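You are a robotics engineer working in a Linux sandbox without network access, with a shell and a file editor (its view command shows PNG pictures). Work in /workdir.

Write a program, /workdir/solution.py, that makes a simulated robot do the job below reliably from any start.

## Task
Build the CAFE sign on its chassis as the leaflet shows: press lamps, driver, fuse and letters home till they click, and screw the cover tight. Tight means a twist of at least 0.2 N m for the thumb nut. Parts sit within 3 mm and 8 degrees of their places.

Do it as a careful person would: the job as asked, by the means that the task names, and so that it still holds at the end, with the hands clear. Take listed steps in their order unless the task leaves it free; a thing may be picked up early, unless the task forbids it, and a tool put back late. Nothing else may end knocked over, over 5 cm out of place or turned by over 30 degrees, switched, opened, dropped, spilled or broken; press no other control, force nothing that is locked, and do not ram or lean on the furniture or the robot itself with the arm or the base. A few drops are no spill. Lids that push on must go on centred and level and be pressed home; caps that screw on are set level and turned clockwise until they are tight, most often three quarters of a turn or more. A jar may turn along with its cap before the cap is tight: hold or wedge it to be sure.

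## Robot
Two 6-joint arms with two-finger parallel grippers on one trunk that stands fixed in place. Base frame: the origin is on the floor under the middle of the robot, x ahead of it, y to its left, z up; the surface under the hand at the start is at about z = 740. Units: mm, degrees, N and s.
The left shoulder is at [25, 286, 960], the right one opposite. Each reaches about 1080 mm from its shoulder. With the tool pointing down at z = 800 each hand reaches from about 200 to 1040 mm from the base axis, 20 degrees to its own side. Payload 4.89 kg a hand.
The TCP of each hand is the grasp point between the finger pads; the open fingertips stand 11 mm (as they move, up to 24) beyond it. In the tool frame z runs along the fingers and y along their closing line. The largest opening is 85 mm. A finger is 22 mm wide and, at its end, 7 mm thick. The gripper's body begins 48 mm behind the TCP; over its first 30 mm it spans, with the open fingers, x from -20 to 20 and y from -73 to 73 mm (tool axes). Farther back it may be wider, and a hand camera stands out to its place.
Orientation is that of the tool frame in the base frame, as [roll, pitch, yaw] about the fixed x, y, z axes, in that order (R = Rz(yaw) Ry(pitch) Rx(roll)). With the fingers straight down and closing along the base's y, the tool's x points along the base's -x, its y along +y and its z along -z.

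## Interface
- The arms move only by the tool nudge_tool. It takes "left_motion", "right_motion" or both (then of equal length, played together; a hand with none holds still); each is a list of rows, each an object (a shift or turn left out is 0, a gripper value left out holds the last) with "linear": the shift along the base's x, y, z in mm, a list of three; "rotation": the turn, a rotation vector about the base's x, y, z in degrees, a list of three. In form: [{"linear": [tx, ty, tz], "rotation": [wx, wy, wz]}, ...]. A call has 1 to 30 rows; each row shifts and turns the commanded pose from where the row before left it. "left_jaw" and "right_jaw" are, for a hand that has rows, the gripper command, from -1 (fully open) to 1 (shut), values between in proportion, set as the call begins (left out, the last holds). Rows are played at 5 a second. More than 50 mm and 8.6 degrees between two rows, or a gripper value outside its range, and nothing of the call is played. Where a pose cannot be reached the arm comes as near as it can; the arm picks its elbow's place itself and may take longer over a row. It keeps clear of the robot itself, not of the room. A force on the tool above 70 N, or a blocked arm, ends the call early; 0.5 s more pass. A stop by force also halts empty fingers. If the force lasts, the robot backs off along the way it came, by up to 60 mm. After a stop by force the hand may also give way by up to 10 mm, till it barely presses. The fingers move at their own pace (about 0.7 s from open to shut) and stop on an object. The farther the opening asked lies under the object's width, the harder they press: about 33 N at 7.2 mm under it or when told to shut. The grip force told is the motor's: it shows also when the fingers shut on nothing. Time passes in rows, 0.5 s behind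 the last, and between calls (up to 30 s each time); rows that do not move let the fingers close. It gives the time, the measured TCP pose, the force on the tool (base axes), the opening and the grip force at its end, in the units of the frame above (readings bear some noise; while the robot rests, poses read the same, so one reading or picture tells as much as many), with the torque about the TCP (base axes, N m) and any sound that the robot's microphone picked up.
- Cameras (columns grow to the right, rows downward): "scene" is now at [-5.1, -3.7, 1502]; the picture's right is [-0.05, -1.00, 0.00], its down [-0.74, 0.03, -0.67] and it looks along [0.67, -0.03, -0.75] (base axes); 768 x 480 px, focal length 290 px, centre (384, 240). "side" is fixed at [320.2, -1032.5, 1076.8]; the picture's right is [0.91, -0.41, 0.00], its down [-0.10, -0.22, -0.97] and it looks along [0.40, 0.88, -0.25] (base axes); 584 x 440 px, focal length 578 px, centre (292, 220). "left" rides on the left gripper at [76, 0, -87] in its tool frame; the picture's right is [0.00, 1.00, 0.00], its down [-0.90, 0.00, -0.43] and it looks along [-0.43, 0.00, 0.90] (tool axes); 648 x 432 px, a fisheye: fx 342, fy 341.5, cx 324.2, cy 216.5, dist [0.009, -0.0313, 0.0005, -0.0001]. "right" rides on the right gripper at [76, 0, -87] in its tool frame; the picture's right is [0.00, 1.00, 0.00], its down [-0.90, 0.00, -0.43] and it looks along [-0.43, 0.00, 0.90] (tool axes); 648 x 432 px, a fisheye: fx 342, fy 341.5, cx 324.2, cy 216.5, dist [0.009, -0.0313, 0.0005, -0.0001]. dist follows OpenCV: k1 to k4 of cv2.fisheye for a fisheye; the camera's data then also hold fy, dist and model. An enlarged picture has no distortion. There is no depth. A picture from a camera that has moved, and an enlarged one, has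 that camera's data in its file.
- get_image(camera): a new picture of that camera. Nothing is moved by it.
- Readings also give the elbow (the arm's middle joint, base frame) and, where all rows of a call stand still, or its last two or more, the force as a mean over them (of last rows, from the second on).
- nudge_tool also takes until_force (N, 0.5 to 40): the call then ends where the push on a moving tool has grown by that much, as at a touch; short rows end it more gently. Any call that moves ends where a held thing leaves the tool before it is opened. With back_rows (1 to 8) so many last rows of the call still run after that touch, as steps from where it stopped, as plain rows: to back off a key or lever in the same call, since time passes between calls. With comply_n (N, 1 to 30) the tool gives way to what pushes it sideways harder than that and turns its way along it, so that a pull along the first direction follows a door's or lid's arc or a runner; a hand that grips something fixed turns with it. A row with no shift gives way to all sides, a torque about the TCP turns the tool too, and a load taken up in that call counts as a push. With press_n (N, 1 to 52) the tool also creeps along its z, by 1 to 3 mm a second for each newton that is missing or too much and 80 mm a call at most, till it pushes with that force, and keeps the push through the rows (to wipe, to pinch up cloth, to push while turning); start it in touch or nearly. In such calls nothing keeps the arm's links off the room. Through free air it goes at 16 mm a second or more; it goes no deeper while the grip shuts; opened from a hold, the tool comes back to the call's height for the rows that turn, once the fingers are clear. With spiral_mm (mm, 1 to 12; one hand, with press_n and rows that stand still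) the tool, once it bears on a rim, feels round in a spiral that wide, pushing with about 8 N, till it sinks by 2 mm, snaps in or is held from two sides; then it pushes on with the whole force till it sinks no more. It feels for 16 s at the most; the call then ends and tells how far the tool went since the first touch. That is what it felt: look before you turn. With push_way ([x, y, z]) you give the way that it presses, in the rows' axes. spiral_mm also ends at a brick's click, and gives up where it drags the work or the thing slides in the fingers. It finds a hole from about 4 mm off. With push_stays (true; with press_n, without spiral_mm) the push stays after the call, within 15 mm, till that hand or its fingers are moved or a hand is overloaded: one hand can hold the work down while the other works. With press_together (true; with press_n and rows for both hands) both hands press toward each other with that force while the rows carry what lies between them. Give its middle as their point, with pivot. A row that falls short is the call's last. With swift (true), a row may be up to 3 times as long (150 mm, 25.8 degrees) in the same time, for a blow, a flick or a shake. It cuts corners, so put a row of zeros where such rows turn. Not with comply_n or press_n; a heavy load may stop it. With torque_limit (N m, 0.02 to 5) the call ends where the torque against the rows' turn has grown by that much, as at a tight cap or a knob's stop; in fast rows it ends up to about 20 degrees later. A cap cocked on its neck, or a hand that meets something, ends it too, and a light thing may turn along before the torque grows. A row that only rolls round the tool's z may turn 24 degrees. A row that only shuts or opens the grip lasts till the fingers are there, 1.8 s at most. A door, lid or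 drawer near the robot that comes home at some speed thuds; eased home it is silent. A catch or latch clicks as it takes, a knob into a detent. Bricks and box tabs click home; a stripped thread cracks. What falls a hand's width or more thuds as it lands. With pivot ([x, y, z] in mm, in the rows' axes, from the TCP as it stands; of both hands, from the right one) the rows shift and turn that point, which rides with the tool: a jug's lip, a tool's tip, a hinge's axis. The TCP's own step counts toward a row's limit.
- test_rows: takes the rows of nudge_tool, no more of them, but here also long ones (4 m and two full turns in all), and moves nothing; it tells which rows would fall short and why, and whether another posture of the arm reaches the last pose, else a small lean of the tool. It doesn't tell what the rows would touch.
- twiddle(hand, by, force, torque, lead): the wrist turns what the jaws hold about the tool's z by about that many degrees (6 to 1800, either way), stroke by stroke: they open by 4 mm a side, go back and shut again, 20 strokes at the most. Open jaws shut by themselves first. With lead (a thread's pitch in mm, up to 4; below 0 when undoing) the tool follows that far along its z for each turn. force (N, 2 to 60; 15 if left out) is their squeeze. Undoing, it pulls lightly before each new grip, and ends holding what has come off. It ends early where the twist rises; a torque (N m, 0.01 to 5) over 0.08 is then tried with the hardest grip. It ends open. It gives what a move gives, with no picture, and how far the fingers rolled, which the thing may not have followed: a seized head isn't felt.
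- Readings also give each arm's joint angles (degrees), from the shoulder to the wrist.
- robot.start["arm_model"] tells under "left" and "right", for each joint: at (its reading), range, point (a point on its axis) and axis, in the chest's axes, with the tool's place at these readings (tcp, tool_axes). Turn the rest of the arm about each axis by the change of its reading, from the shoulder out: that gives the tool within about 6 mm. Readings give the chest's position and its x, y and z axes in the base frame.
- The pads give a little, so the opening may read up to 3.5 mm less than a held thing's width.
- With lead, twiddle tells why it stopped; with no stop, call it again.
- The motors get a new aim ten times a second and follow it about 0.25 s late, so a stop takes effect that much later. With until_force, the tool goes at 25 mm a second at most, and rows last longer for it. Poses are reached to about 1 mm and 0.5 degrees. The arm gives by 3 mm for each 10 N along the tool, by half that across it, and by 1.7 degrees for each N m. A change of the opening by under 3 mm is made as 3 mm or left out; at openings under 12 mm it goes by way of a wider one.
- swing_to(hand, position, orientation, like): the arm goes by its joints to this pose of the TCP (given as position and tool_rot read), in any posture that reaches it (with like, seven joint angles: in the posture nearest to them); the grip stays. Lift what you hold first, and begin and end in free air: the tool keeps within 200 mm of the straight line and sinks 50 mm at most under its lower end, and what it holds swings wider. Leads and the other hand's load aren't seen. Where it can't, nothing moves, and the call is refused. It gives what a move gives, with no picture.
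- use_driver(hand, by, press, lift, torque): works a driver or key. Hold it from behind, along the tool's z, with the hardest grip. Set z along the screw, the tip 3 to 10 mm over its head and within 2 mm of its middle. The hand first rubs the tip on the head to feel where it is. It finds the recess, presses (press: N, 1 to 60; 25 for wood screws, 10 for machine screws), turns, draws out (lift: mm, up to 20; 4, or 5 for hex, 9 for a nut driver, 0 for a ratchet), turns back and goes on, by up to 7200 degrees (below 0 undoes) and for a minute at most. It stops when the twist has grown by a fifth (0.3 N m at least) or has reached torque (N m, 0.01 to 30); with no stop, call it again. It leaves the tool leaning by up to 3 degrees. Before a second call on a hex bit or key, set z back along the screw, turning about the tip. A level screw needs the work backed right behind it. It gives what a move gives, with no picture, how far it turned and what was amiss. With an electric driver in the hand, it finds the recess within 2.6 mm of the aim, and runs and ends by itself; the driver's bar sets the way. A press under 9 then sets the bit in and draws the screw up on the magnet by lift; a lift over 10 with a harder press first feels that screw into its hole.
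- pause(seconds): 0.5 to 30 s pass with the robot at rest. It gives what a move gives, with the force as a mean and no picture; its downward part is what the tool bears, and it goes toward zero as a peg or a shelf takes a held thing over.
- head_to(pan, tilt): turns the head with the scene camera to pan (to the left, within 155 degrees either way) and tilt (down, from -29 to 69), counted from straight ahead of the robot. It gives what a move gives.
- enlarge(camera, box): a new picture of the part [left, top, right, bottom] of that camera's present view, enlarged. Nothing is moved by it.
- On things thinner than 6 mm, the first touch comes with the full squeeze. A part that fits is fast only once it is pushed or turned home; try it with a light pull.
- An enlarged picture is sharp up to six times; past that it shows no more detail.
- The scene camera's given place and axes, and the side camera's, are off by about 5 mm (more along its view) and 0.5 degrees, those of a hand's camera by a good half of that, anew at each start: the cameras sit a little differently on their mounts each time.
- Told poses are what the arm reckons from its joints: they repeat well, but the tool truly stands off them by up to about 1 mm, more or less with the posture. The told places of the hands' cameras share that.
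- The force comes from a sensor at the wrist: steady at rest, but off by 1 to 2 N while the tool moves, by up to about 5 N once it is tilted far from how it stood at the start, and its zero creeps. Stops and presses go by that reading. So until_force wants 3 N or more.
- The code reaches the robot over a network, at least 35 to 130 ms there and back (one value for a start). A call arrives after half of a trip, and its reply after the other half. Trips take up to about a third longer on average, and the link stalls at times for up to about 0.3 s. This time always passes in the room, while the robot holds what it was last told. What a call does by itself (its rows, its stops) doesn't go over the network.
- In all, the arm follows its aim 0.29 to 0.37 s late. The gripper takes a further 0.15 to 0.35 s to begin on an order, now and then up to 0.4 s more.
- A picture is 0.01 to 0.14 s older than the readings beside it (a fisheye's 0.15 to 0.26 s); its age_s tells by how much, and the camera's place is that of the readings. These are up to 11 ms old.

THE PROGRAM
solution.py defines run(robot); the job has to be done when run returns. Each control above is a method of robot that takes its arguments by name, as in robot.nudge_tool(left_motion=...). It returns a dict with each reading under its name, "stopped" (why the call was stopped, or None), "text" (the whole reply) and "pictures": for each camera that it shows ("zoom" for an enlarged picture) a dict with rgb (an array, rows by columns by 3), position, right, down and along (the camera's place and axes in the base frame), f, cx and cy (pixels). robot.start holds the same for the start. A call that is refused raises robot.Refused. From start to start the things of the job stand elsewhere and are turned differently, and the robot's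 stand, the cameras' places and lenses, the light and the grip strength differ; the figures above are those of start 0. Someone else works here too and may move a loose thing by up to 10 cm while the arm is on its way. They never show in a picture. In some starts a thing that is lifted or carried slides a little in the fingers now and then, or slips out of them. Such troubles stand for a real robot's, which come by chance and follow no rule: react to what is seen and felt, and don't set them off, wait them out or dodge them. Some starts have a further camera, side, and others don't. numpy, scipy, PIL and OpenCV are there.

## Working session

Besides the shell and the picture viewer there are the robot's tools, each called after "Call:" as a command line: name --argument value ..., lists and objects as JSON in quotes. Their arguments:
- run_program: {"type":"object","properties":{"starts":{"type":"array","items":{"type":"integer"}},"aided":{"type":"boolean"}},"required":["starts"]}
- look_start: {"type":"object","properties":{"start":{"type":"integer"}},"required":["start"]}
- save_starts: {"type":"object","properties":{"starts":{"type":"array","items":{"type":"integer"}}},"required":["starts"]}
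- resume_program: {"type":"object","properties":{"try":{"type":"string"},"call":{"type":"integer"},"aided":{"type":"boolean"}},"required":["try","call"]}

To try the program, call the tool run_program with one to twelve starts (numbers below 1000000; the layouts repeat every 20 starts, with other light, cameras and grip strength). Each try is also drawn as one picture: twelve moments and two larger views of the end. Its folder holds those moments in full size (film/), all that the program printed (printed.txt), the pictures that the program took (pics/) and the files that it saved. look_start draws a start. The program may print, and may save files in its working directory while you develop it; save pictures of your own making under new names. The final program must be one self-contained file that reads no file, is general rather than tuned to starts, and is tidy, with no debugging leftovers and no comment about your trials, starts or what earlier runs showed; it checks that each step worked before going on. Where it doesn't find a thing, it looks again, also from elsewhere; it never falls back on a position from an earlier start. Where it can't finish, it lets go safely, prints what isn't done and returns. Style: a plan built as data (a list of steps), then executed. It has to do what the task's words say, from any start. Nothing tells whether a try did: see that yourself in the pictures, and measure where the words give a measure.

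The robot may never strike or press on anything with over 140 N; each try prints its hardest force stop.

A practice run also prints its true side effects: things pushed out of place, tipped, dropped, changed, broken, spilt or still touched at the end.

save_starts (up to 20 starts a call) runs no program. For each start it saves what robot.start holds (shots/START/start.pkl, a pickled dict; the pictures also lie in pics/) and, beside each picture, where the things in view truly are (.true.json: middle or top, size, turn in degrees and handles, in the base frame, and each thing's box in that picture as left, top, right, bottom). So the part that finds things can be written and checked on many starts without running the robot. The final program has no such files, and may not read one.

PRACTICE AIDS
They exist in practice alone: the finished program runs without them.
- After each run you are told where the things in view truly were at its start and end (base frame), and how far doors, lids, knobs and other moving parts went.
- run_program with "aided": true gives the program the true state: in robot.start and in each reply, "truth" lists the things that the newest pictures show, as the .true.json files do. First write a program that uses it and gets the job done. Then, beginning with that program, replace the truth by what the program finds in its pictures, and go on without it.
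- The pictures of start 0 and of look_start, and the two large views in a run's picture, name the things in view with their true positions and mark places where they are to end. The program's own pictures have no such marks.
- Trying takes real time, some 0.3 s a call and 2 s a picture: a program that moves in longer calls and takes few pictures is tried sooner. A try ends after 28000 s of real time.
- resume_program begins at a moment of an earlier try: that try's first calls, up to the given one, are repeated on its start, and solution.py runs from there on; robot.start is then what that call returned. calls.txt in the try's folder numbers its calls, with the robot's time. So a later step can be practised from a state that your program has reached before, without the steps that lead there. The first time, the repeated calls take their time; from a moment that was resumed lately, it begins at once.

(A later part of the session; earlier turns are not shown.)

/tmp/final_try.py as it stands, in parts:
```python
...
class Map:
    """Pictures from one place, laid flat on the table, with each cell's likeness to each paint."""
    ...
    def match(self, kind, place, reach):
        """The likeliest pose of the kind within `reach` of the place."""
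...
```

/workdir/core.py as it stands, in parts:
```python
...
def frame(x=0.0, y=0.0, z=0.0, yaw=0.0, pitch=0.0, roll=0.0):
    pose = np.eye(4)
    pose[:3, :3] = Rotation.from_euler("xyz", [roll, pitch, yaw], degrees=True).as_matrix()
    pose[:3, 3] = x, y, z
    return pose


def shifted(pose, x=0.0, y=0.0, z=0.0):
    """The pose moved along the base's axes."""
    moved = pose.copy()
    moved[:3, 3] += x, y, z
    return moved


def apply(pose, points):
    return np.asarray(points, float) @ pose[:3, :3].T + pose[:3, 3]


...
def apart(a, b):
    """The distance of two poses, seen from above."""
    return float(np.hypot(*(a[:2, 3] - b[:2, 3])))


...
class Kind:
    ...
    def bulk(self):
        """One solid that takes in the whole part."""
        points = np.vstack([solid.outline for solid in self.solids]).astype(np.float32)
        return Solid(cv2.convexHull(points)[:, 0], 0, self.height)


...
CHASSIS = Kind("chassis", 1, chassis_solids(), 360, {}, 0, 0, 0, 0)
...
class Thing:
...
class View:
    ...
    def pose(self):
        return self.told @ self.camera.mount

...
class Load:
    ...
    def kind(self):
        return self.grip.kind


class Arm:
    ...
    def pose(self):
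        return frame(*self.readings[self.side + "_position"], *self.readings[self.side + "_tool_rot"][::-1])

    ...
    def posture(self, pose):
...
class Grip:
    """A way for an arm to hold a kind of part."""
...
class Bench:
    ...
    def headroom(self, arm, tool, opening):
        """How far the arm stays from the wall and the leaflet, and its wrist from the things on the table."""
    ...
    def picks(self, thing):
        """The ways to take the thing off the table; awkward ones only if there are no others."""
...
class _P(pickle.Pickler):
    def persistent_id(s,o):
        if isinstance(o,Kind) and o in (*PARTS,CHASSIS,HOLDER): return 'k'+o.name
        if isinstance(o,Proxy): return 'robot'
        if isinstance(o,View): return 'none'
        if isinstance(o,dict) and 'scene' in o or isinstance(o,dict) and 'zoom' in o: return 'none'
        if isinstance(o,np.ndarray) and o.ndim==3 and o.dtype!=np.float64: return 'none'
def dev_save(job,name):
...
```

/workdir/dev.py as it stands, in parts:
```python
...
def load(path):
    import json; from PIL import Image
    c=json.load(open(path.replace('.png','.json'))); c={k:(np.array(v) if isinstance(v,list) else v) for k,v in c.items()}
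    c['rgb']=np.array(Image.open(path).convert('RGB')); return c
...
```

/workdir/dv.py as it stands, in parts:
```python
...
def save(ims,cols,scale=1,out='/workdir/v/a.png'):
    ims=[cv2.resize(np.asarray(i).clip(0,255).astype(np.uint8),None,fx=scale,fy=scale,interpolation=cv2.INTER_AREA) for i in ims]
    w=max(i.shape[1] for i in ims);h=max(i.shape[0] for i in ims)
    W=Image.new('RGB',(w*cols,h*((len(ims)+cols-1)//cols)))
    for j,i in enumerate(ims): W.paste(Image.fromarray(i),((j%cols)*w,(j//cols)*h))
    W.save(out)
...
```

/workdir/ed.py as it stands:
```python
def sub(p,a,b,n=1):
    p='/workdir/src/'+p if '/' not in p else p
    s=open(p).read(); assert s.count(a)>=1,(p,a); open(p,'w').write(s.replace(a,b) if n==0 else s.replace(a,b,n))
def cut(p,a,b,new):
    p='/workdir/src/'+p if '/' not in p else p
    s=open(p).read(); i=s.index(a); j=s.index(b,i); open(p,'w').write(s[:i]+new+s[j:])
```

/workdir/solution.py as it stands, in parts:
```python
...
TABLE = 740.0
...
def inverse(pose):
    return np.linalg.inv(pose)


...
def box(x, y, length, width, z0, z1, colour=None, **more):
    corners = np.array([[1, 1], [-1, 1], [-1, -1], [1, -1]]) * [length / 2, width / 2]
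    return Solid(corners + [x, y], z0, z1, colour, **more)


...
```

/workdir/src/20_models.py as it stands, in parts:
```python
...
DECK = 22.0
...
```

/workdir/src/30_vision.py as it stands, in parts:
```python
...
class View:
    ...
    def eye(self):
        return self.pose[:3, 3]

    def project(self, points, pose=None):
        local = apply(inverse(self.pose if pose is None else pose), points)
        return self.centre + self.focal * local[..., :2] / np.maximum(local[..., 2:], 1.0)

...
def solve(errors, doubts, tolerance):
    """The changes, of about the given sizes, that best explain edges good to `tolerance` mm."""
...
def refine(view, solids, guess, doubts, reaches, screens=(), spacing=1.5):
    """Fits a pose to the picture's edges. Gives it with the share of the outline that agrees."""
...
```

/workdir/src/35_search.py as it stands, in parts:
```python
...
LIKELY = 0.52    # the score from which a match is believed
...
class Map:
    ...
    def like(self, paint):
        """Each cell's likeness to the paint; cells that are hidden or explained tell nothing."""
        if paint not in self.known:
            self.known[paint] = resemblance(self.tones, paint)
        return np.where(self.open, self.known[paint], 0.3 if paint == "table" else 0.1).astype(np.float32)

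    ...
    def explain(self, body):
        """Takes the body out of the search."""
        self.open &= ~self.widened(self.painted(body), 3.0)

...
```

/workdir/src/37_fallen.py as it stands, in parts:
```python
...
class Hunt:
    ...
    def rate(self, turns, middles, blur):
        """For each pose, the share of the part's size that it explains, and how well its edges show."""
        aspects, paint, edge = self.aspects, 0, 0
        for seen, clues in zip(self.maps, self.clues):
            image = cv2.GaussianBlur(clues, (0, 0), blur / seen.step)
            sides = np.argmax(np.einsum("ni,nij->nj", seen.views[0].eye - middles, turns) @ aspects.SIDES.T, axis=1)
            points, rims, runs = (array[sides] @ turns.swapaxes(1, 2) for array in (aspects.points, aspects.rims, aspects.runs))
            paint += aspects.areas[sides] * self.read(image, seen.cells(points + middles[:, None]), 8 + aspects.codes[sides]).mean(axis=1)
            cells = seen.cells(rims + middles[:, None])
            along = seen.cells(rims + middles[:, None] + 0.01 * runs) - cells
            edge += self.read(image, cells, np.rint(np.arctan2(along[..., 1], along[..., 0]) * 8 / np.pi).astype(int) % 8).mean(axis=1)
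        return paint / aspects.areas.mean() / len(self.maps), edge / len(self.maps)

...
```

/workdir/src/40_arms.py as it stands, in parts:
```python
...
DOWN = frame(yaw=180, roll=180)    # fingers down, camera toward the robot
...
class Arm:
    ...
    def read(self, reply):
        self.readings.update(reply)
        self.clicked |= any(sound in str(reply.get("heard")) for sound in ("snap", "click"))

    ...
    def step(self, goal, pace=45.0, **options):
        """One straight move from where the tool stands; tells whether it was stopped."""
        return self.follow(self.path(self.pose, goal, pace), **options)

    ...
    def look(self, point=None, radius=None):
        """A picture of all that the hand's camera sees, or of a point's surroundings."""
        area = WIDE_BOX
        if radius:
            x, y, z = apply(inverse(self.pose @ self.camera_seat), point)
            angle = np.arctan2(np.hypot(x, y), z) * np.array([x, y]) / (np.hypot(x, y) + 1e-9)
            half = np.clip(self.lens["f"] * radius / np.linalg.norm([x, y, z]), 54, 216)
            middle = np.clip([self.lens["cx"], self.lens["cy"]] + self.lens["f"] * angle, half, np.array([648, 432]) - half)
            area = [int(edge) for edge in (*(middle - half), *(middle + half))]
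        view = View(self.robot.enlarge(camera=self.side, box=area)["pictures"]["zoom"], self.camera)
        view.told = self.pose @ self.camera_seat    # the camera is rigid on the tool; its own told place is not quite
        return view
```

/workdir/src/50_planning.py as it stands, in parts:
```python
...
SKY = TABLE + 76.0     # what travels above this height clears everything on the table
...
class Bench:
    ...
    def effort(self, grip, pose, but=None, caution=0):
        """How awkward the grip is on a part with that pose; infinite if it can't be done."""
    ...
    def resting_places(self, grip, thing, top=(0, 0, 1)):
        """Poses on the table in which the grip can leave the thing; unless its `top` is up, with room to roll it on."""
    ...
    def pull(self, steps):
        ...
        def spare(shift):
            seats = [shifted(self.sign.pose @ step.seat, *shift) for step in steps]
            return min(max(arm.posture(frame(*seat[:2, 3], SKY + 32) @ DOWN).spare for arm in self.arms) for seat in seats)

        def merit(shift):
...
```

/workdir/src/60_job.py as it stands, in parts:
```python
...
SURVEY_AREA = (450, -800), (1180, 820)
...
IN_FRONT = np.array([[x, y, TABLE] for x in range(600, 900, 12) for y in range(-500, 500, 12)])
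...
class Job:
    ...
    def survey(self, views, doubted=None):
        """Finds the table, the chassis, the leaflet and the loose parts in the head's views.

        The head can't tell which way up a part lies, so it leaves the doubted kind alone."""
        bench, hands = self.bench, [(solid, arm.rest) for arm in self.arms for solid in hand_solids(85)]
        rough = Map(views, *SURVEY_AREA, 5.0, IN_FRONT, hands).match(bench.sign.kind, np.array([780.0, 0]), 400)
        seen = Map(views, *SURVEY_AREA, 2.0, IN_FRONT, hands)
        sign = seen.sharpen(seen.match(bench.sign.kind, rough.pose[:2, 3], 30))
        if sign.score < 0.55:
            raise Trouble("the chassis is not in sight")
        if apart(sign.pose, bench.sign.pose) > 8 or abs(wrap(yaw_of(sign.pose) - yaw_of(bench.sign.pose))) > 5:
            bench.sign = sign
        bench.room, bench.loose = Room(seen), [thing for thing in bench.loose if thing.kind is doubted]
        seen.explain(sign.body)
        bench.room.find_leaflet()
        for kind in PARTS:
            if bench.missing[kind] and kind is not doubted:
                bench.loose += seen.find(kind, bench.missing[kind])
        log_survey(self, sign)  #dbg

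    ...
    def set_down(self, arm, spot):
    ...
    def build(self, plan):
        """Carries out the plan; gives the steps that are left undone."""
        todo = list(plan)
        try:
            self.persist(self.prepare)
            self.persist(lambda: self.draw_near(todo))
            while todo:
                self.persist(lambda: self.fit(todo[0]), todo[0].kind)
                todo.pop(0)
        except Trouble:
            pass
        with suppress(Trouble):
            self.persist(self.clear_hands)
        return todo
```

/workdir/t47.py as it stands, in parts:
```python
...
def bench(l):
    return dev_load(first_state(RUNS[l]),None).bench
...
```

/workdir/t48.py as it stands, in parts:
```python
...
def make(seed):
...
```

```bash
cd /workdir && for s in 800 805 812 818 819; do echo == $s; grep -A14 "slid?" runs/024_start$s/log.txt | grep "slid?\|fit [a-rt-z]\|touched\|pushed\|felt\|misfit" | sed 's/ [0-9]*s [0-9]*r\]/]/; s/  */ /g; s/np.float64//g' | cut -c1-100; done; grep -h "felt\|pressed\|misfit" runs/024*/log.txt | grep -v misfit | cut -c1-100; grep -h tight runs/024*/log.txt | awk '{print $6,$7}' | tr '\n' ' '
```

```text
== 800
[199] slid? [0.06, -0.03, -5.53, -0.02, -0.36, -0.01] 0.95
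[199] fit collar # 61 [0.16, -0.04, -5.65, -0.01, -0.48, -0.01] q 0.96 
[202] fit collar # 63 [-0.05, 0.02, 0.05, -0.02, 0.03, 0.0] q 0.98 
[205] touched at [0.28, 0.33, 5.96, -0.38, -0.27, -0.32]
[206] pushed to [0.13, 0.22, 2.76, -0.38, -0.17, -0.02] False
[209] slid? [0.03, 0.05, -0.26, 0.16, 0.16, 0.03] 0.31
[209] fit collar # 65 [0.07, 0.0, -2.94, -0.03, -0.2, 0.01] q 0.99 
[212] touched at [-0.26, 0.12, -0.45, 0.11, 0.2, -0.18]
[213] pushed to [-0.26, 0.12, -0.45, 0.11, 0.2, -0.18] False
[215] fit collar # 67 [-0.01, 0.01, -0.03, -0.01, 0.06, -0.03] q 0.95 
[215] misfit [-0.08, 0.3, 0.07, 0.07, 0.28, -0.12]
== 805
[122] slid? [-0.03, 0.01, -2.36, 0.04, -0.32, 0.0] 0.9
[122] fit driver # 40 [-0.65, 0.0, -1.84, 0.04, -0.23, 0.0] q 0.97 
[125] fit driver # 42 [0.02, 0.0, -0.07, -0.01, 0.24, -0.01] q 0.96 
[127] touched at [-0.07, 0.34, 2.19, -0.07, -0.07, 0.05]
[128] pushed to [-0.32, 0.39, 1.19, -0.07, 0.03, 0.15] True
== 812
[165] slid? [0.03, -0.05, -6.82, 0.3, -0.72, 0.01] 0.98
[165] fit collar # 49 [0.09, -0.05, -6.88, 0.3, -0.88, 0.0] q 0.98 
[168] fit collar # 51 [-0.01, 0.01, 0.01, 0.01, 0.02, 0.01] q 0.99 
[171] touched at [0.35, -0.24, 0.55, 0.02, -0.35, 0.06]
[172] pushed to [0.31, -0.35, 0.34, 0.03, -0.15, -0.24] False
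[174] fit collar # 53 [-0.01, 0.0, -0.06, -0.01, 0.08, -0.03] q 0.96 
[174] misfit [0.26, -0.17, 0.11, -0.03, -0.07, -0.2]
[262] slid? [-0.01, -0.17, -6.49, -0.04, 0.26, 0.02] 1.0
[262] fit letter C # 82 [-0.29, -0.17, -6.2, -0.04, 0.8, 0.03] q 1.0 
[265] fit letter C # 84 [-0.0, 0.01, -0.02, 0.01, -0.04, 0.03] q 1.0 
[267] touched at [-0.32, -0.53, 1.2, -0.25, 0.17, -0.13]
[268] pushed to [-0.17, -0.67, -0.1, -0.25, 0.07, -0.03] True
[359] slid? [-0.01, -0.13, -2.29, 0.01, -0.05, -0.0] 0.67
[359] fit nut # 114 [-0.6, -0.21, -1.66, 0.03, -0.23, -0.0] q 0.73 
[361] fit nut # 116 [-0.0, -0.07, 0.04, 0.03, -0.01, -0.0] q 0.7 
[364] touched at [-0.15, -0.19, 4.44, 0.12, -0.19, 0.11]
[365] pushed to [-0.15, -0.19, 4.44, 0.12, -0.19, 0.11] False
== 818
[134] slid? [0.0, -0.21, -1.82, -0.3, 0.03, 0.02] 0.17
[134] fit driver # 38 [-0.39, -0.01, -10.41, 0.02, 0.45, -0.0] q 0.97 
[137] fit driver # 40 [-0.0, 0.03, -0.02, 0.05, 0.08, -0.02] q 0.97 
[139] touched at [-0.54, 0.37, 6.03, -0.31, 0.04, 0.07]
[140] pushed to [-0.41, 0.8, 0.03, -0.11, 0.04, 0.07] True
[238] slid? [0.08, 0.01, -6.03, 0.02, -0.56, -0.01] 0.87
[238] fit collar # 74 [0.15, 0.02, -6.26, 0.03, -0.57, 0.0] q 0.95 
[241] fit collar # 76 [-0.02, -0.03, 0.06, 0.01, -0.03, -0.03] q 0.98 
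[244] touched at [-0.12, -0.36, 4.37, 0.13, 0.06, 0.08]
[245] pushed to [0.17, -0.68, 0.56, 0.13, 0.06, -0.42] False
[247] fit collar # 78 [-0.03, -0.01, -0.19, -0.01, 0.25, 0.0] q 0.95 
[247] misfit [-0.26, -0.14, -0.08, -0.22, -0.06, 0.06]
== 819
[227] slid? [0.04, 0.02, -6.82, 0.0, -0.56, 0.04] 0.88
[227] fit collar # 73 [0.1, 0.0, -7.03, -0.1, -0.59, 0.04] q 0.9 
[230] fit collar # 75 [-0.03, 0.01, 0.04, 0.08, 0.03, 0.0] q 0.93 
[233] touched at [-0.26, -0.39, 0.64, 0.0, 0.17, -0.01]
[234] pushed to [-0.17, -0.45, 0.34, 0.01, -0.13, -0.21] False
[236] fit collar # 77 [-0.04, -0.04, -0.23, -0.13, 0.27, 0.02] q 0.88 
[236] misfit [-0.2, -0.2, -0.02, -0.16, 0.0, -0.16]
5.95 True 5.9 True 5.92 True 5.97 True 5.94 True 5.88 True 5.94 True 5.94 True 5.91 True 5.89 True 5.92 True 5.92 True 5.91 True 5.89 True 5.94 True 5.97 True 5.94 True 5.97 True 5.98 True 5.94 True 5.97 True 5.84 True 5.81 True 5.94 True 
```

```bash
cd /workdir && cat > t49.py <<'EOF'
from t48 import *
ims=[]
for seed,xy in ((237,(998,-310)),(286,(995,58)),(46,(988,57))):
    b=make(seed); im=np.full((500,900,3),255,np.uint8)
    px=lambda p:np.c_[(600-p[:,1])*.7,(1180-p[:,0])*.7].astype(np.int32)
    for t in [Thing(CHASSIS,b.sign.pose),*b.loose]:
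        cv2.polylines(im,[cv2.convexHull(px(apply(t.pose,t.kind.bulk.corners)))],True,(255,0,0) if apart(t.pose,frame(*xy))<3 else (0,0,0),1)
    for s,p in b.room.leaflet: c=apply(p,s.corners); cv2.polylines(im,[cv2.convexHull(px(c[c[:,2]<760]))],True,(0,0,255),1)
    ims.append(im)
    t=min(b.loose,key=lambda t:apart(t.pose,frame(*xy)))
    print(seed,'picks',len(b.picks(t)))
    for arm in b.arms:
        for turn in t.kind.grips:
            print(arm.side,turn,[(tilt,round(min(arm.posture(shifted(t.pose@Grip(arm,t.kind,turn,tilt).hold,z=z)).spare for z in (0,76))),round(b.headroom(arm,t.pose@Grip(arm,t.kind,turn,tilt).hold,40)),round(arm.posture(t.pose@Grip(arm,t.kind,turn,tilt).hold).roll)) for tilt in (-45,-36,-20,20,36,45) if arm.posture(t.pose@Grip(arm,t.kind,turn,tilt).hold).spare>0])
save(ims,2,1)
EOF
python3 t49.py | grep -v "\[\]"
```

```text
237 picks 0
right 90 [(-45, 139, -1, 8), (-36, 120, -4, 9), (-20, 63, -21, 10)]
right 270 [(20, 63, -21, -170), (36, 120, -4, -171), (45, 139, -1, -172)]
286 picks 0
left 90 [(20, 1, 26, -175), (36, 54, 33, -176), (45, 71, 6, -176)]
left 270 [(-45, 71, 6, 4), (-36, 54, 33, 4), (-20, 1, 30, 5)]
46 picks 1
left 0 [(20, 4, 36, -167), (36, 55, 46, -168), (45, 71, 11, -169)]
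left 180 [(-45, 71, 11, 11), (-36, 55, 46, 12), (-20, 4, 42, 13)]
right 0 [(45, 14, 13, 162)]
right 180 [(-45, 14, 13, -18)]
```

View /workdir/v/a.png

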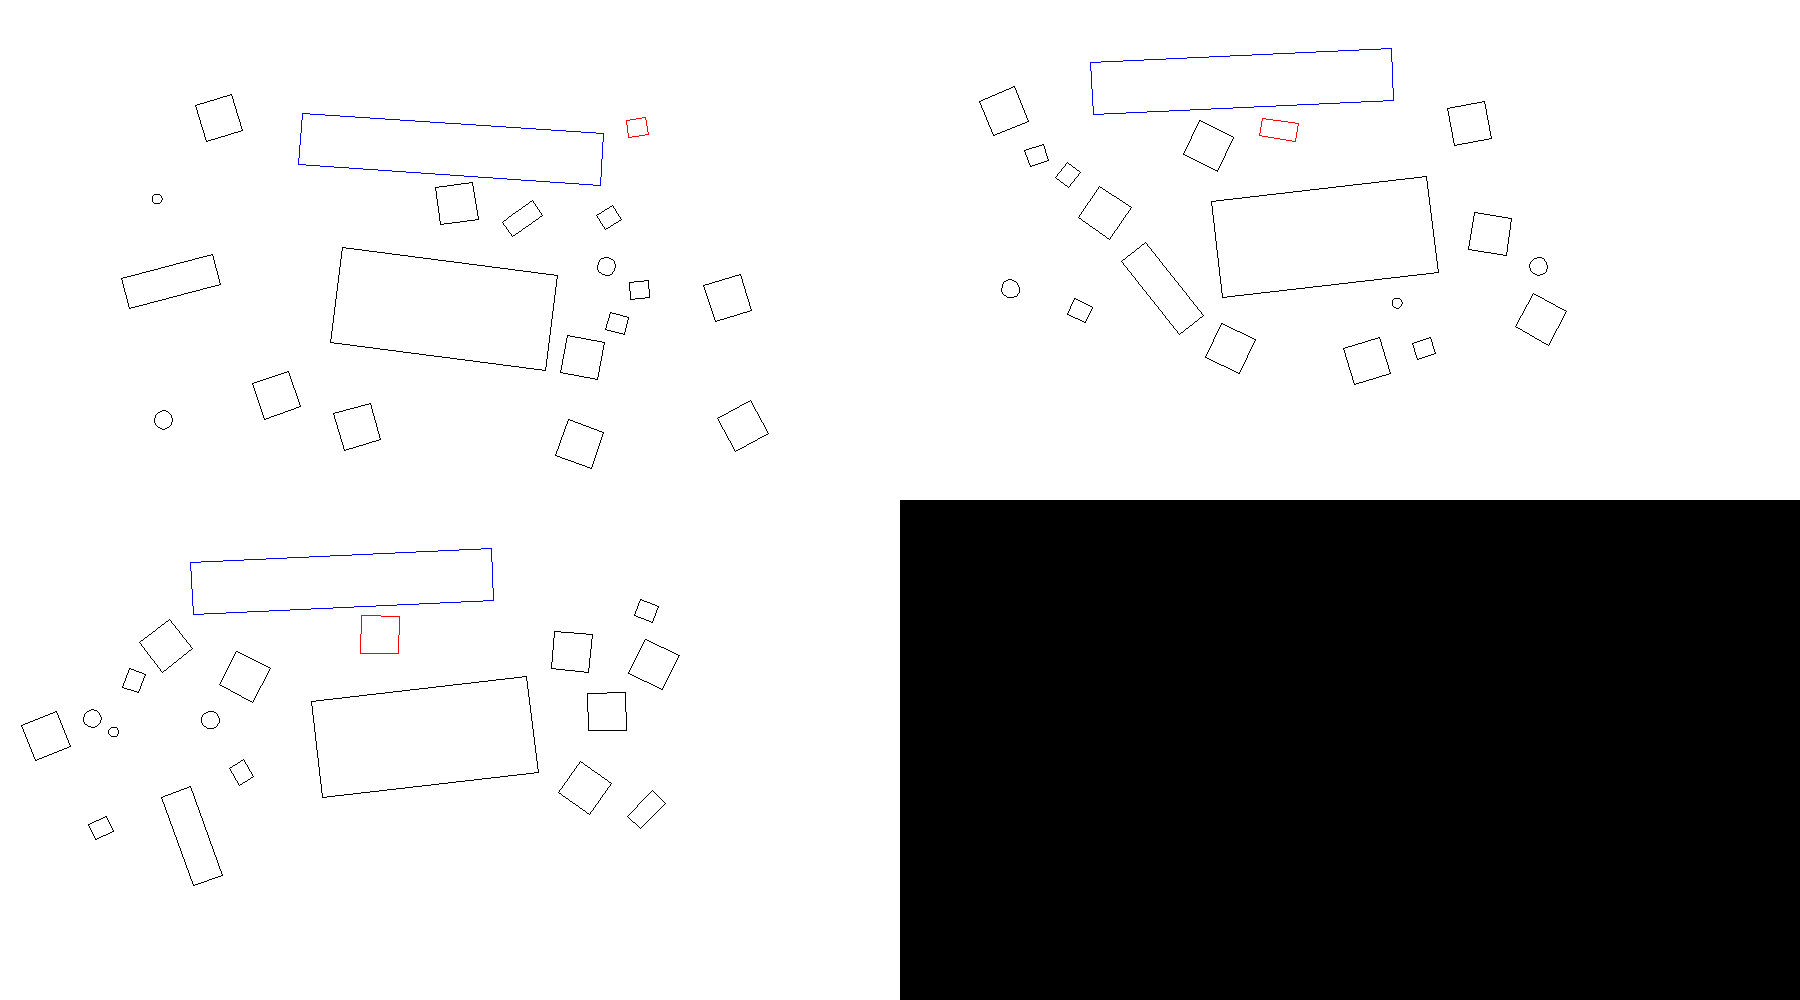

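```bash
cd /workdir && python3 - <<'EOF'
from ed import *
sub('40_arms.py','    # the camera is rigid on the tool; its own told place is not quite','    # the camera is rigid on the tool')
sub('60_job.py','''        rough = Map(views, *SURVEY_AREA, 5.0, IN_FRONT, hands).match(bench.sign.kind, np.array([780.0, 0]), 400)
''','''        rough = Map(views, *SURVEY_AREA, 5.0, IN_FRONT, hands).match(bench.sign.kind, np.mean(SURVEY_AREA, axis=0), 400)
''')
EOF
python3 final.py /tmp/final_try.py; awk 'length>120{print FILENAME":"FNR": "$0}' src/*.py | grep -v "#dbg" | sed 's/^src\///'
```

```text
unused: []
undefined: ['slip', 'trouble']
1760 lines; longest 138 ; over 125: 9
20_models.py:14:     solids = [box(0, 0, 309.4, 137.4, DECK - 0.3, DECK - 0.3, "white"), box(0, 0, 310, 138, 0, DECK, "grey", traced=False),
30_vision.py:150:         change -= np.linalg.solve(slopes.T * weights @ slopes + np.eye(len(doubts)), slopes.T @ (weights * now) + change)
35_search.py:117:         blend = np.prod([cv2.GaussianBlur(self.like(p)[::2, ::2], (0, 0), blur) + 0.03 for p in paints - {None}], axis=0)
35_search.py:171:             if len(found) < count and thing.score > LIKELY and all(apart(thing.pose, t.pose) > kind.radius for t in found):
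35_search.py:177:         """The hull of the patches that have this share of the largest one's area, without what is narrower than `width`."""
37_fallen.py:41:         return starts[some] - depths[:, some].min(axis=0)[:, None] * side, codes, np.prod(extent) * len(hits) / len(starts)
37_fallen.py:53:         self.clues = [np.dstack([seen.contrast(), seen.surprise(self.aspects.paints, body)]).astype(np.float32) for seen in maps]
37_fallen.py:87:             points, rims, runs = (array[sides] @ turns.swapaxes(1, 2) for array in (aspects.points, aspects.rims, aspects.runs))
37_fallen.py:88:             paint += aspects.areas[sides] * self.read(image, seen.cells(points + middles[:, None]), 8 + aspects.codes[sides]).mean(axis=1)
37_fallen.py:91:             edge += self.read(image, cells, np.rint(np.arctan2(along[..., 1], along[..., 0]) * 8 / np.pi).astype(int) % 8).mean(axis=1)
37_fallen.py:101:         for share, keep, tries in zip(np.geomspace(0.3, 0.03, 14), np.geomspace(200, 8, 14).astype(int), [1] + [30] * 13):
40_arms.py:198:             middle = np.clip([self.lens["cx"], self.lens["cy"]] + self.lens["f"] * angle, half, np.array([648, 432]) - half)
50_planning.py:51:     """The ways to lay the thing on one of its sides with its y axis, which the fingers span, nearly where a level one is now.
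50_planning.py:63:         block = Thing(replace(kind, solids=[box(0, 0, length, width, 0, height)], grips={0: round(width)}), pose @ inverse(rest))
50_planning.py:119:         things = [thing for thing in self.loose if thing is not but and apart(thing.pose, near) < reach + thing.kind.radius]
50_planning.py:128:         gaps = [self.room.wall - points[:, 1].max(), self.room.wall - joints[:, 1].max() - 55, joints[:, 2].min() - SKY - 45]
50_planning.py:212:                     cost = 20 * turns + flaw + lean / 8 + 28 / play + self.effort(grip, block.pose, but=thing, caution=60)
50_planning.py:227:             efforts = [self.effort(grip, pose, but=thing) + (top[2] < 0.5 and self.effort(onward, pose @ facing, but=thing))
50_planning.py:250:         merit = np.minimum(room, 45) - np.maximum(stretch - 870, 0) / 3 - np.hypot(*(points - self.sign.pose[:3, 3])[:, :2].T) / 30
50_planning.py:261:             return min(max(arm.posture(frame(*seat[:2, 3], SKY + 32) @ DOWN).spare for arm in self.arms) for seat in seats)
50_planning.py:265:             gaps = [CHASSIS.bulk.distance(apply(back @ thing.pose, thing.kind.bulk.corners)).min() for thing in self.loose]
60_job.py:59:             pixels = whole.project([[x, y, TABLE] for x, _ in SURVEY_AREA for y in strip]).clip(0, whole.rgb.shape[1::-1])
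60_job.py:155:         seen.explain([pair for other in (self.bench.sign, *self.bench.loose) if other is not thing for pair in other.body])
60_job.py:168:         pose, agreement = refine(view, sign.kind.solids, sign.pose, [4, 4, 1.2, 1.5, 0.3, 0.3], (5, 2.5, 1.2, 0.8), screens, 2.0)
60_job.py:172:             pose, agreement = refine(view, sign.kind.solids, found.pose, [8, 8, 1.2, 3, 0.3, 0.3], (12, 6, 3, 1.5, 0.8), screens, 2.0)
60_job.py:231:         self.set_down(arm, next(self.bench.resting_places(load.grip, Thing(load.kind, arm.pose @ load.pose)), load.origin))
```

```bash
cd /workdir && python3 - <<'EOF'
from ed import *
sub('20_models.py','''"white"), box(0, 0, 310, 138, 0, DECK, "grey", traced=False),
''','''"white"),
              box(0, 0, 310, 138, 0, DECK, "grey", traced=False),
''')
sub('30_vision.py','''        change -= np.linalg.solve(slopes.T * weights @ slopes + np.eye(len(doubts)), slopes.T @ (weights * now) + change)
''','''        stiffness = slopes.T * weights @ slopes + np.eye(len(doubts))
        change -= np.linalg.solve(stiffness, slopes.T @ (weights * now) + change)
''')
sub('35_search.py','''        blend = np.prod([cv2.GaussianBlur(self.like(p)[::2, ::2], (0, 0), blur) + 0.03 for p in paints - {None}], axis=0)
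''','''        stains = [cv2.GaussianBlur(self.like(paint)[::2, ::2], (0, 0), blur) + 0.03 for paint in paints - {None}]
        blend = np.prod(stains, axis=0)
''')
sub('35_search.py','''            if len(found) < count and thing.score > LIKELY and all(apart(thing.pose, t.pose) > kind.radius for t in found):
''','''            new = all(apart(thing.pose, other.pose) > kind.radius for other in found)
            if new and len(found) < count and thing.score > LIKELY:
''')
sub('35_search.py','''"""The hull of the patches that have this share of the largest one's area, without what is narrower than `width`."""''','''"""The hull of the patches with this share of the largest one's area, less what is narrower than `width`."""''')
sub('37_fallen.py','''        return starts[some] - depths[:, some].min(axis=0)[:, None] * side, codes, np.prod(extent) * len(hits) / len(starts)
''','''        points = starts[some] - depths[:, some].min(axis=0)[:, None] * side
        return points, codes, np.prod(extent) * len(hits) / len(starts)
''')
sub('37_fallen.py','''body)]).astype(np.float32) for seen in maps]''','''body)]).astype(np.float32)
                      for seen in maps]''')
cut('37_fallen.py','            points, rims, runs = (array[sides]','        return paint / aspects','''            points, rims, runs = (array[sides] @ turns.swapaxes(1, 2)
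                                  for array in (aspects.points, aspects.rims, aspects.runs))
            faces = self.read(image, seen.cells(points + middles[:, None]), 8 + aspects.codes[sides])
            paint += aspects.areas[sides] * faces.mean(axis=1)
            cells = seen.cells(rims + middles[:, None])
            along = seen.cells(rims + middles[:, None] + 0.01 * runs) - cells
            directions = np.rint(np.arctan2(along[..., 1], along[..., 0]) * 8 / np.pi).astype(int) % 8
            edge += self.read(image, cells, directions).mean(axis=1)
''')
sub('37_fallen.py','''        for share, keep, tries in zip(np.geomspace(0.3, 0.03, 14), np.geomspace(200, 8, 14).astype(int), [1] + [30] * 13):
''','''        rounds = zip(np.geomspace(0.3, 0.03, 14), np.geomspace(200, 8, 14).astype(int), [1] + [30] * 13)
        for share, keep, tries in rounds:
''')
sub('40_arms.py','''            middle = np.clip([self.lens["cx"], self.lens["cy"]] + self.lens["f"] * angle, half, np.array([648, 432]) - half)
''','''            middle = [self.lens["cx"], self.lens["cy"]] + self.lens["f"] * angle
            middle = np.clip(middle, half, np.array([648, 432]) - half)
''')
sub('50_planning.py','''"""The ways to lay the thing on one of its sides with its y axis, which the fingers span, nearly where a level one is now.

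    Gives for each the quarter turns then still needed, a block in that pose with the thing's size, and its surface."""''','''"""The ways to lay the thing on a side by rolling it about an axis that is nearly level, which the fingers span.

    Gives for each the quarter turns then still needed, a block in that pose with the thing's size, and its surface."""''')
sub('50_planning.py','''        block = Thing(replace(kind, solids=[box(0, 0, length, width, 0, height)], grips={0: round(width)}), pose @ inverse(rest))
''','''        shape = replace(kind, solids=[box(0, 0, length, width, 0, height)], grips={0: round(width)})
        block = Thing(shape, pose @ inverse(rest))
''')
sub('50_planning.py','''        things = [thing for thing in self.loose if thing is not but and apart(thing.pose, near) < reach + thing.kind.radius]
        body = [(thing.kind.bulk, thing.pose) for thing in things]
''','''        body = [(thing.kind.bulk, thing.pose) for thing in self.loose
                if thing is not but and apart(thing.pose, near) < reach + thing.kind.radius]
''')
sub('50_planning.py','''        gaps = [self.room.wall - points[:, 1].max(), self.room.wall - joints[:, 1].max() - 55, joints[:, 2].min() - SKY - 45]
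''','''        gaps = [self.room.wall - max(points[:, 1].max(), joints[:, 1].max() + 55), joints[:, 2].min() - SKY - 45]
''')
sub('50_planning.py','''                    cost = 20 * turns + flaw + lean / 8 + 28 / play + self.effort(grip, block.pose, but=thing, caution=60)
                    legs.append((cost, grip, block))
''','''                    effort = self.effort(grip, block.pose, but=thing, caution=60)
                    legs.append((20 * turns + flaw + lean / 8 + 28 / play + effort, grip, block))
''')
sub('50_planning.py','''            efforts = [self.effort(grip, pose, but=thing) + (top[2] < 0.5 and self.effort(onward, pose @ facing, but=thing))
                       for pose in poses]
''','''            efforts = np.array([self.effort(grip, pose, but=thing) for pose in poses])
            if top[2] < 0.5:
                efforts += [self.effort(onward, pose @ facing, but=thing) for pose in poses]
''')
sub('50_planning.py','''        merit = np.minimum(room, 45) - np.maximum(stretch - 870, 0) / 3 - np.hypot(*(points - self.sign.pose[:3, 3])[:, :2].T) / 30
''','''        way = np.hypot(*(points - self.sign.pose[:3, 3])[:, :2].T)
        merit = np.minimum(room, 45) - np.maximum(stretch - 870, 0) / 3 - way / 30
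''')
sub('50_planning.py','''            seats = [shifted(self.sign.pose @ step.seat, *shift) for step in steps]
            return min(max(arm.posture(frame(*seat[:2, 3], SKY + 32) @ DOWN).spare for arm in self.arms) for seat in seats)
''','''            tools = [frame(*(self.sign.pose @ step.seat)[:2, 3] + shift, SKY + 32) @ DOWN for step in steps]
            return min(max(arm.posture(tool).spare for arm in self.arms) for tool in tools)
''')
sub('50_planning.py','''thing.kind.bulk.corners)).min() for thing in self.loose]''','''thing.kind.bulk.corners)).min()
                    for thing in self.loose]''')
sub('60_job.py','''            pixels = whole.project([[x, y, TABLE] for x, _ in SURVEY_AREA for y in strip]).clip(0, whole.rgb.shape[1::-1])
''','''            corners = [[x, y, TABLE] for x, _ in SURVEY_AREA for y in strip]
            pixels = whole.project(corners).clip(0, whole.rgb.shape[1::-1])
''')
sub('60_job.py','''        seen.explain([pair for other in (self.bench.sign, *self.bench.loose) if other is not thing for pair in other.body])
''','''        others = [other for other in (self.bench.sign, *self.bench.loose) if other is not thing]
        seen.explain([pair for other in others for pair in other.body])
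''')
sub('60_job.py','''        pose, agreement = refine(view, sign.kind.solids, sign.pose, [4, 4, 1.2, 1.5, 0.3, 0.3], (5, 2.5, 1.2, 0.8), screens, 2.0)
''','''
        def fit(guess, shift, turn, reaches):
            return refine(view, sign.kind.solids, guess, [shift, shift, 1.2, turn, 0.3, 0.3], reaches, screens, 2.0)

        pose, agreement = fit(sign.pose, 4, 1.5, (5, 2.5, 1.2, 0.8))
''')
sub('60_job.py','''refine(view, sign.kind.solids, found.pose, [8, 8, 1.2, 3, 0.3, 0.3], (12, 6, 3, 1.5, 0.8), screens, 2.0)''','''fit(found.pose, 8, 3, (12, 6, 3, 1.5, 0.8))''')
sub('60_job.py','''        self.set_down(arm, next(self.bench.resting_places(load.grip, Thing(load.kind, arm.pose @ load.pose)), load.origin))
''','''        spots = self.bench.resting_places(load.grip, Thing(load.kind, arm.pose @ load.pose))
        self.set_down(arm, next(spots, load.origin))
''')
EOF
python3 final.py && sh build.sh && python3 t6.py 6 9 7 | cut -c1-260; grep -n "#" solution.py | grep -v "# ----" | cut -c1-150 | head -50; tail -32 solution.py
```

```text
unused: []
undefined: ['trouble', 'slip']
1782 lines; longest 120 ; over 125: 0
6 10 wall 708.0 [[1020.0, 66.0]] (-40, -24) lamp1:l(3) lamp2:l(4) lamp3:r(10) lamp4:l(9)r(3) driver:r(4) fuse:r-10(10)l(5) llar1:l(1) llar2:l(2) llar3:r(3) llar4:l(3)r(1) tterC:r(6)l(4) tterA:l(6) tterF:r(6) tterE:r-20(11)r(4) cover:l(3) nut:22 nut:22
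9 4 wall 766.0 [[1016.0, 170.0]] (-20, 8) lamp1:r(3) lamp2:l(3) lamp3:l(3) lamp4:l(3) driver:l(5) fuse:r(8)l(6) llar1:r(0) llar2:l(1) llar3:l(1) llar4:l-20(8)l(1) tterC:r(4) tterA:l(4) tterF:l(4) tterE:l(4) cover:l(4) nut:11 nut:11
7 8 wall 710.0 [[971.0, 74.0]] (-8, 16) lamp1:l(3) lamp2:l(3) lamp3:l(3) lamp4:r(6)l(4) driver:r(4) fuse:r(5) llar1:l(0) llar2:l(1) llar3:l(1) llar4:l(2) tterC:l(4) tterA:r(6) tterF:l(4) tterE:r(7)l(5) cover:l(3) nut:22 nut:22
148:# A part's frame lies at the middle of its foot. The chassis's x runs the way
149:# the sign reads, its y from the cover to the letters, and its z = 0 is the table.
197:    period: int          # it fits the same after this turn; 0 if it is round
198:    grips: dict          # turn of the tool against the part -> width between the fingers
199:    grip_height: float   # of the fingertips over the part's foot
200:    lead: float          # height over its seat down to which it touches nothing
201:    rim: float           # height over its seat at which a badly aimed part comes to rest
202:    push: float          # the force that brings it in
204:    two_sided: bool = False    # it is the same upside down
205:    underside: tuple = ()      # what shows only when it has fallen over
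334:# Blends of red, green and blue in which a paint stands out from what lies around it.
410:    scale: np.ndarray    # mm for each pixel
517:LIKELY = 0.52    # the score from which a match is believed
519:# Each paint from glare to shade, in a picture that is balanced to TABLE_COLOUR.
868:DOWN = frame(yaw=180, roll=180)    # fingers down, camera toward the robot
870:LEAST_GIVE, MOST_GIVE = 0.45, 0.75    # mm that the arm yields to each newton along the tool
885:    spare: float         # reach left over
887:    roll: float          # of the last joint; 0 has the camera toward the robot
888:    joints: np.ndarray   # places of the wrist's joints
895:    pose: np.ndarray      # in the tool's frame
896:    origin: np.ndarray    # the pose from which it was taken
1065:        view.told = self.pose @ self.camera_seat    # the camera is rigid on the tool
1071:SKY = TABLE + 76.0     # what travels above this height clears everything on the table
1073:ROLLS = (0, -15, 15, -34, 34, 56)    # tilts for a part that has fallen; from -34 to 56 it makes a quarter turn
1083:    tilt: int = 0     # about the fingers' closing line
1084:    cant: int = 0     # across it, so that one finger stands higher than the other
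1085:    play: int = 14    # how much wider than the part the fingers open
1086:    tips: tuple = ()  # where the fingertips go, if not to the kind's usual place
1353:# How far a held part may have moved along the pads, across them and down, and tipped between them. One camera
1354:# can hardly tell these apart, so the likely move is tried first: aside in a grip, and down on the way.
1357:PITCH, TIGHT = 0.8, 0.3    # of the studs' thread; the twist given to the nuts in N m
1368:        self.trace = frame(*LOOKOUTS[0], TABLE)    # where the part in work was last
1762:    seat: np.ndarray    # in the chassis's frame
            pass
        with suppress(Trouble):
            self.persist(self.clear_hands)
        return todo


# ---------------------------------------------------------------- the plan

@dataclass
class Step:
    name: str
    kind: Kind
    seat: np.ndarray    # in the chassis's frame


PLAN = [
    *(Step(f"lamp {n}", LAMP, frame(x, BAY_Y, DECK + 5)) for n, x in enumerate(BAYS, 1)),
    Step("driver", DRIVER, frame(DRIVER_X, SERVICE_Y, DECK)),
    Step("fuse", FUSE, frame(FUSE_X, SERVICE_Y, DECK - 0.5)),
    *(Step(f"collar {n}", COLLAR, frame(x, BAY_Y, DECK)) for n, x in enumerate(BAYS, 1)),
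    *(Step(kind.name, kind, frame(x, BAY_Y, DECK + 22)) for kind, x in zip(LETTERS, BAYS)),
    Step("cover", COVER, frame(0, SERVICE_Y, DECK)),
    *(Step(f"nut {n}", NUT, frame(x, SERVICE_Y, DECK + 28)) for n, x in enumerate(STUDS, 1)),
]


def run(robot):
    undone = Job(robot).build(PLAN)
    if undone:
        print("not done:", ", ".join(step.name for step in undone))
    else:
        print("the sign is built")
```

```bash
cd /workdir && python3 - <<'EOF'
from ed import *
sub('60_job.py','''        todo = list(plan)
        try:
''','''        todo = list(plan)
        with suppress(Trouble):
''')
sub('60_job.py','''        except Trouble:
            pass
        with suppress''','''        with suppress''')
EOF
python3 final.py && cp solution.py final_v1.py && python3 -c "import solution"
```

```text
unused: []
undefined: ['trouble', 'slip']
1780 lines; longest 120 ; over 125: 0
```

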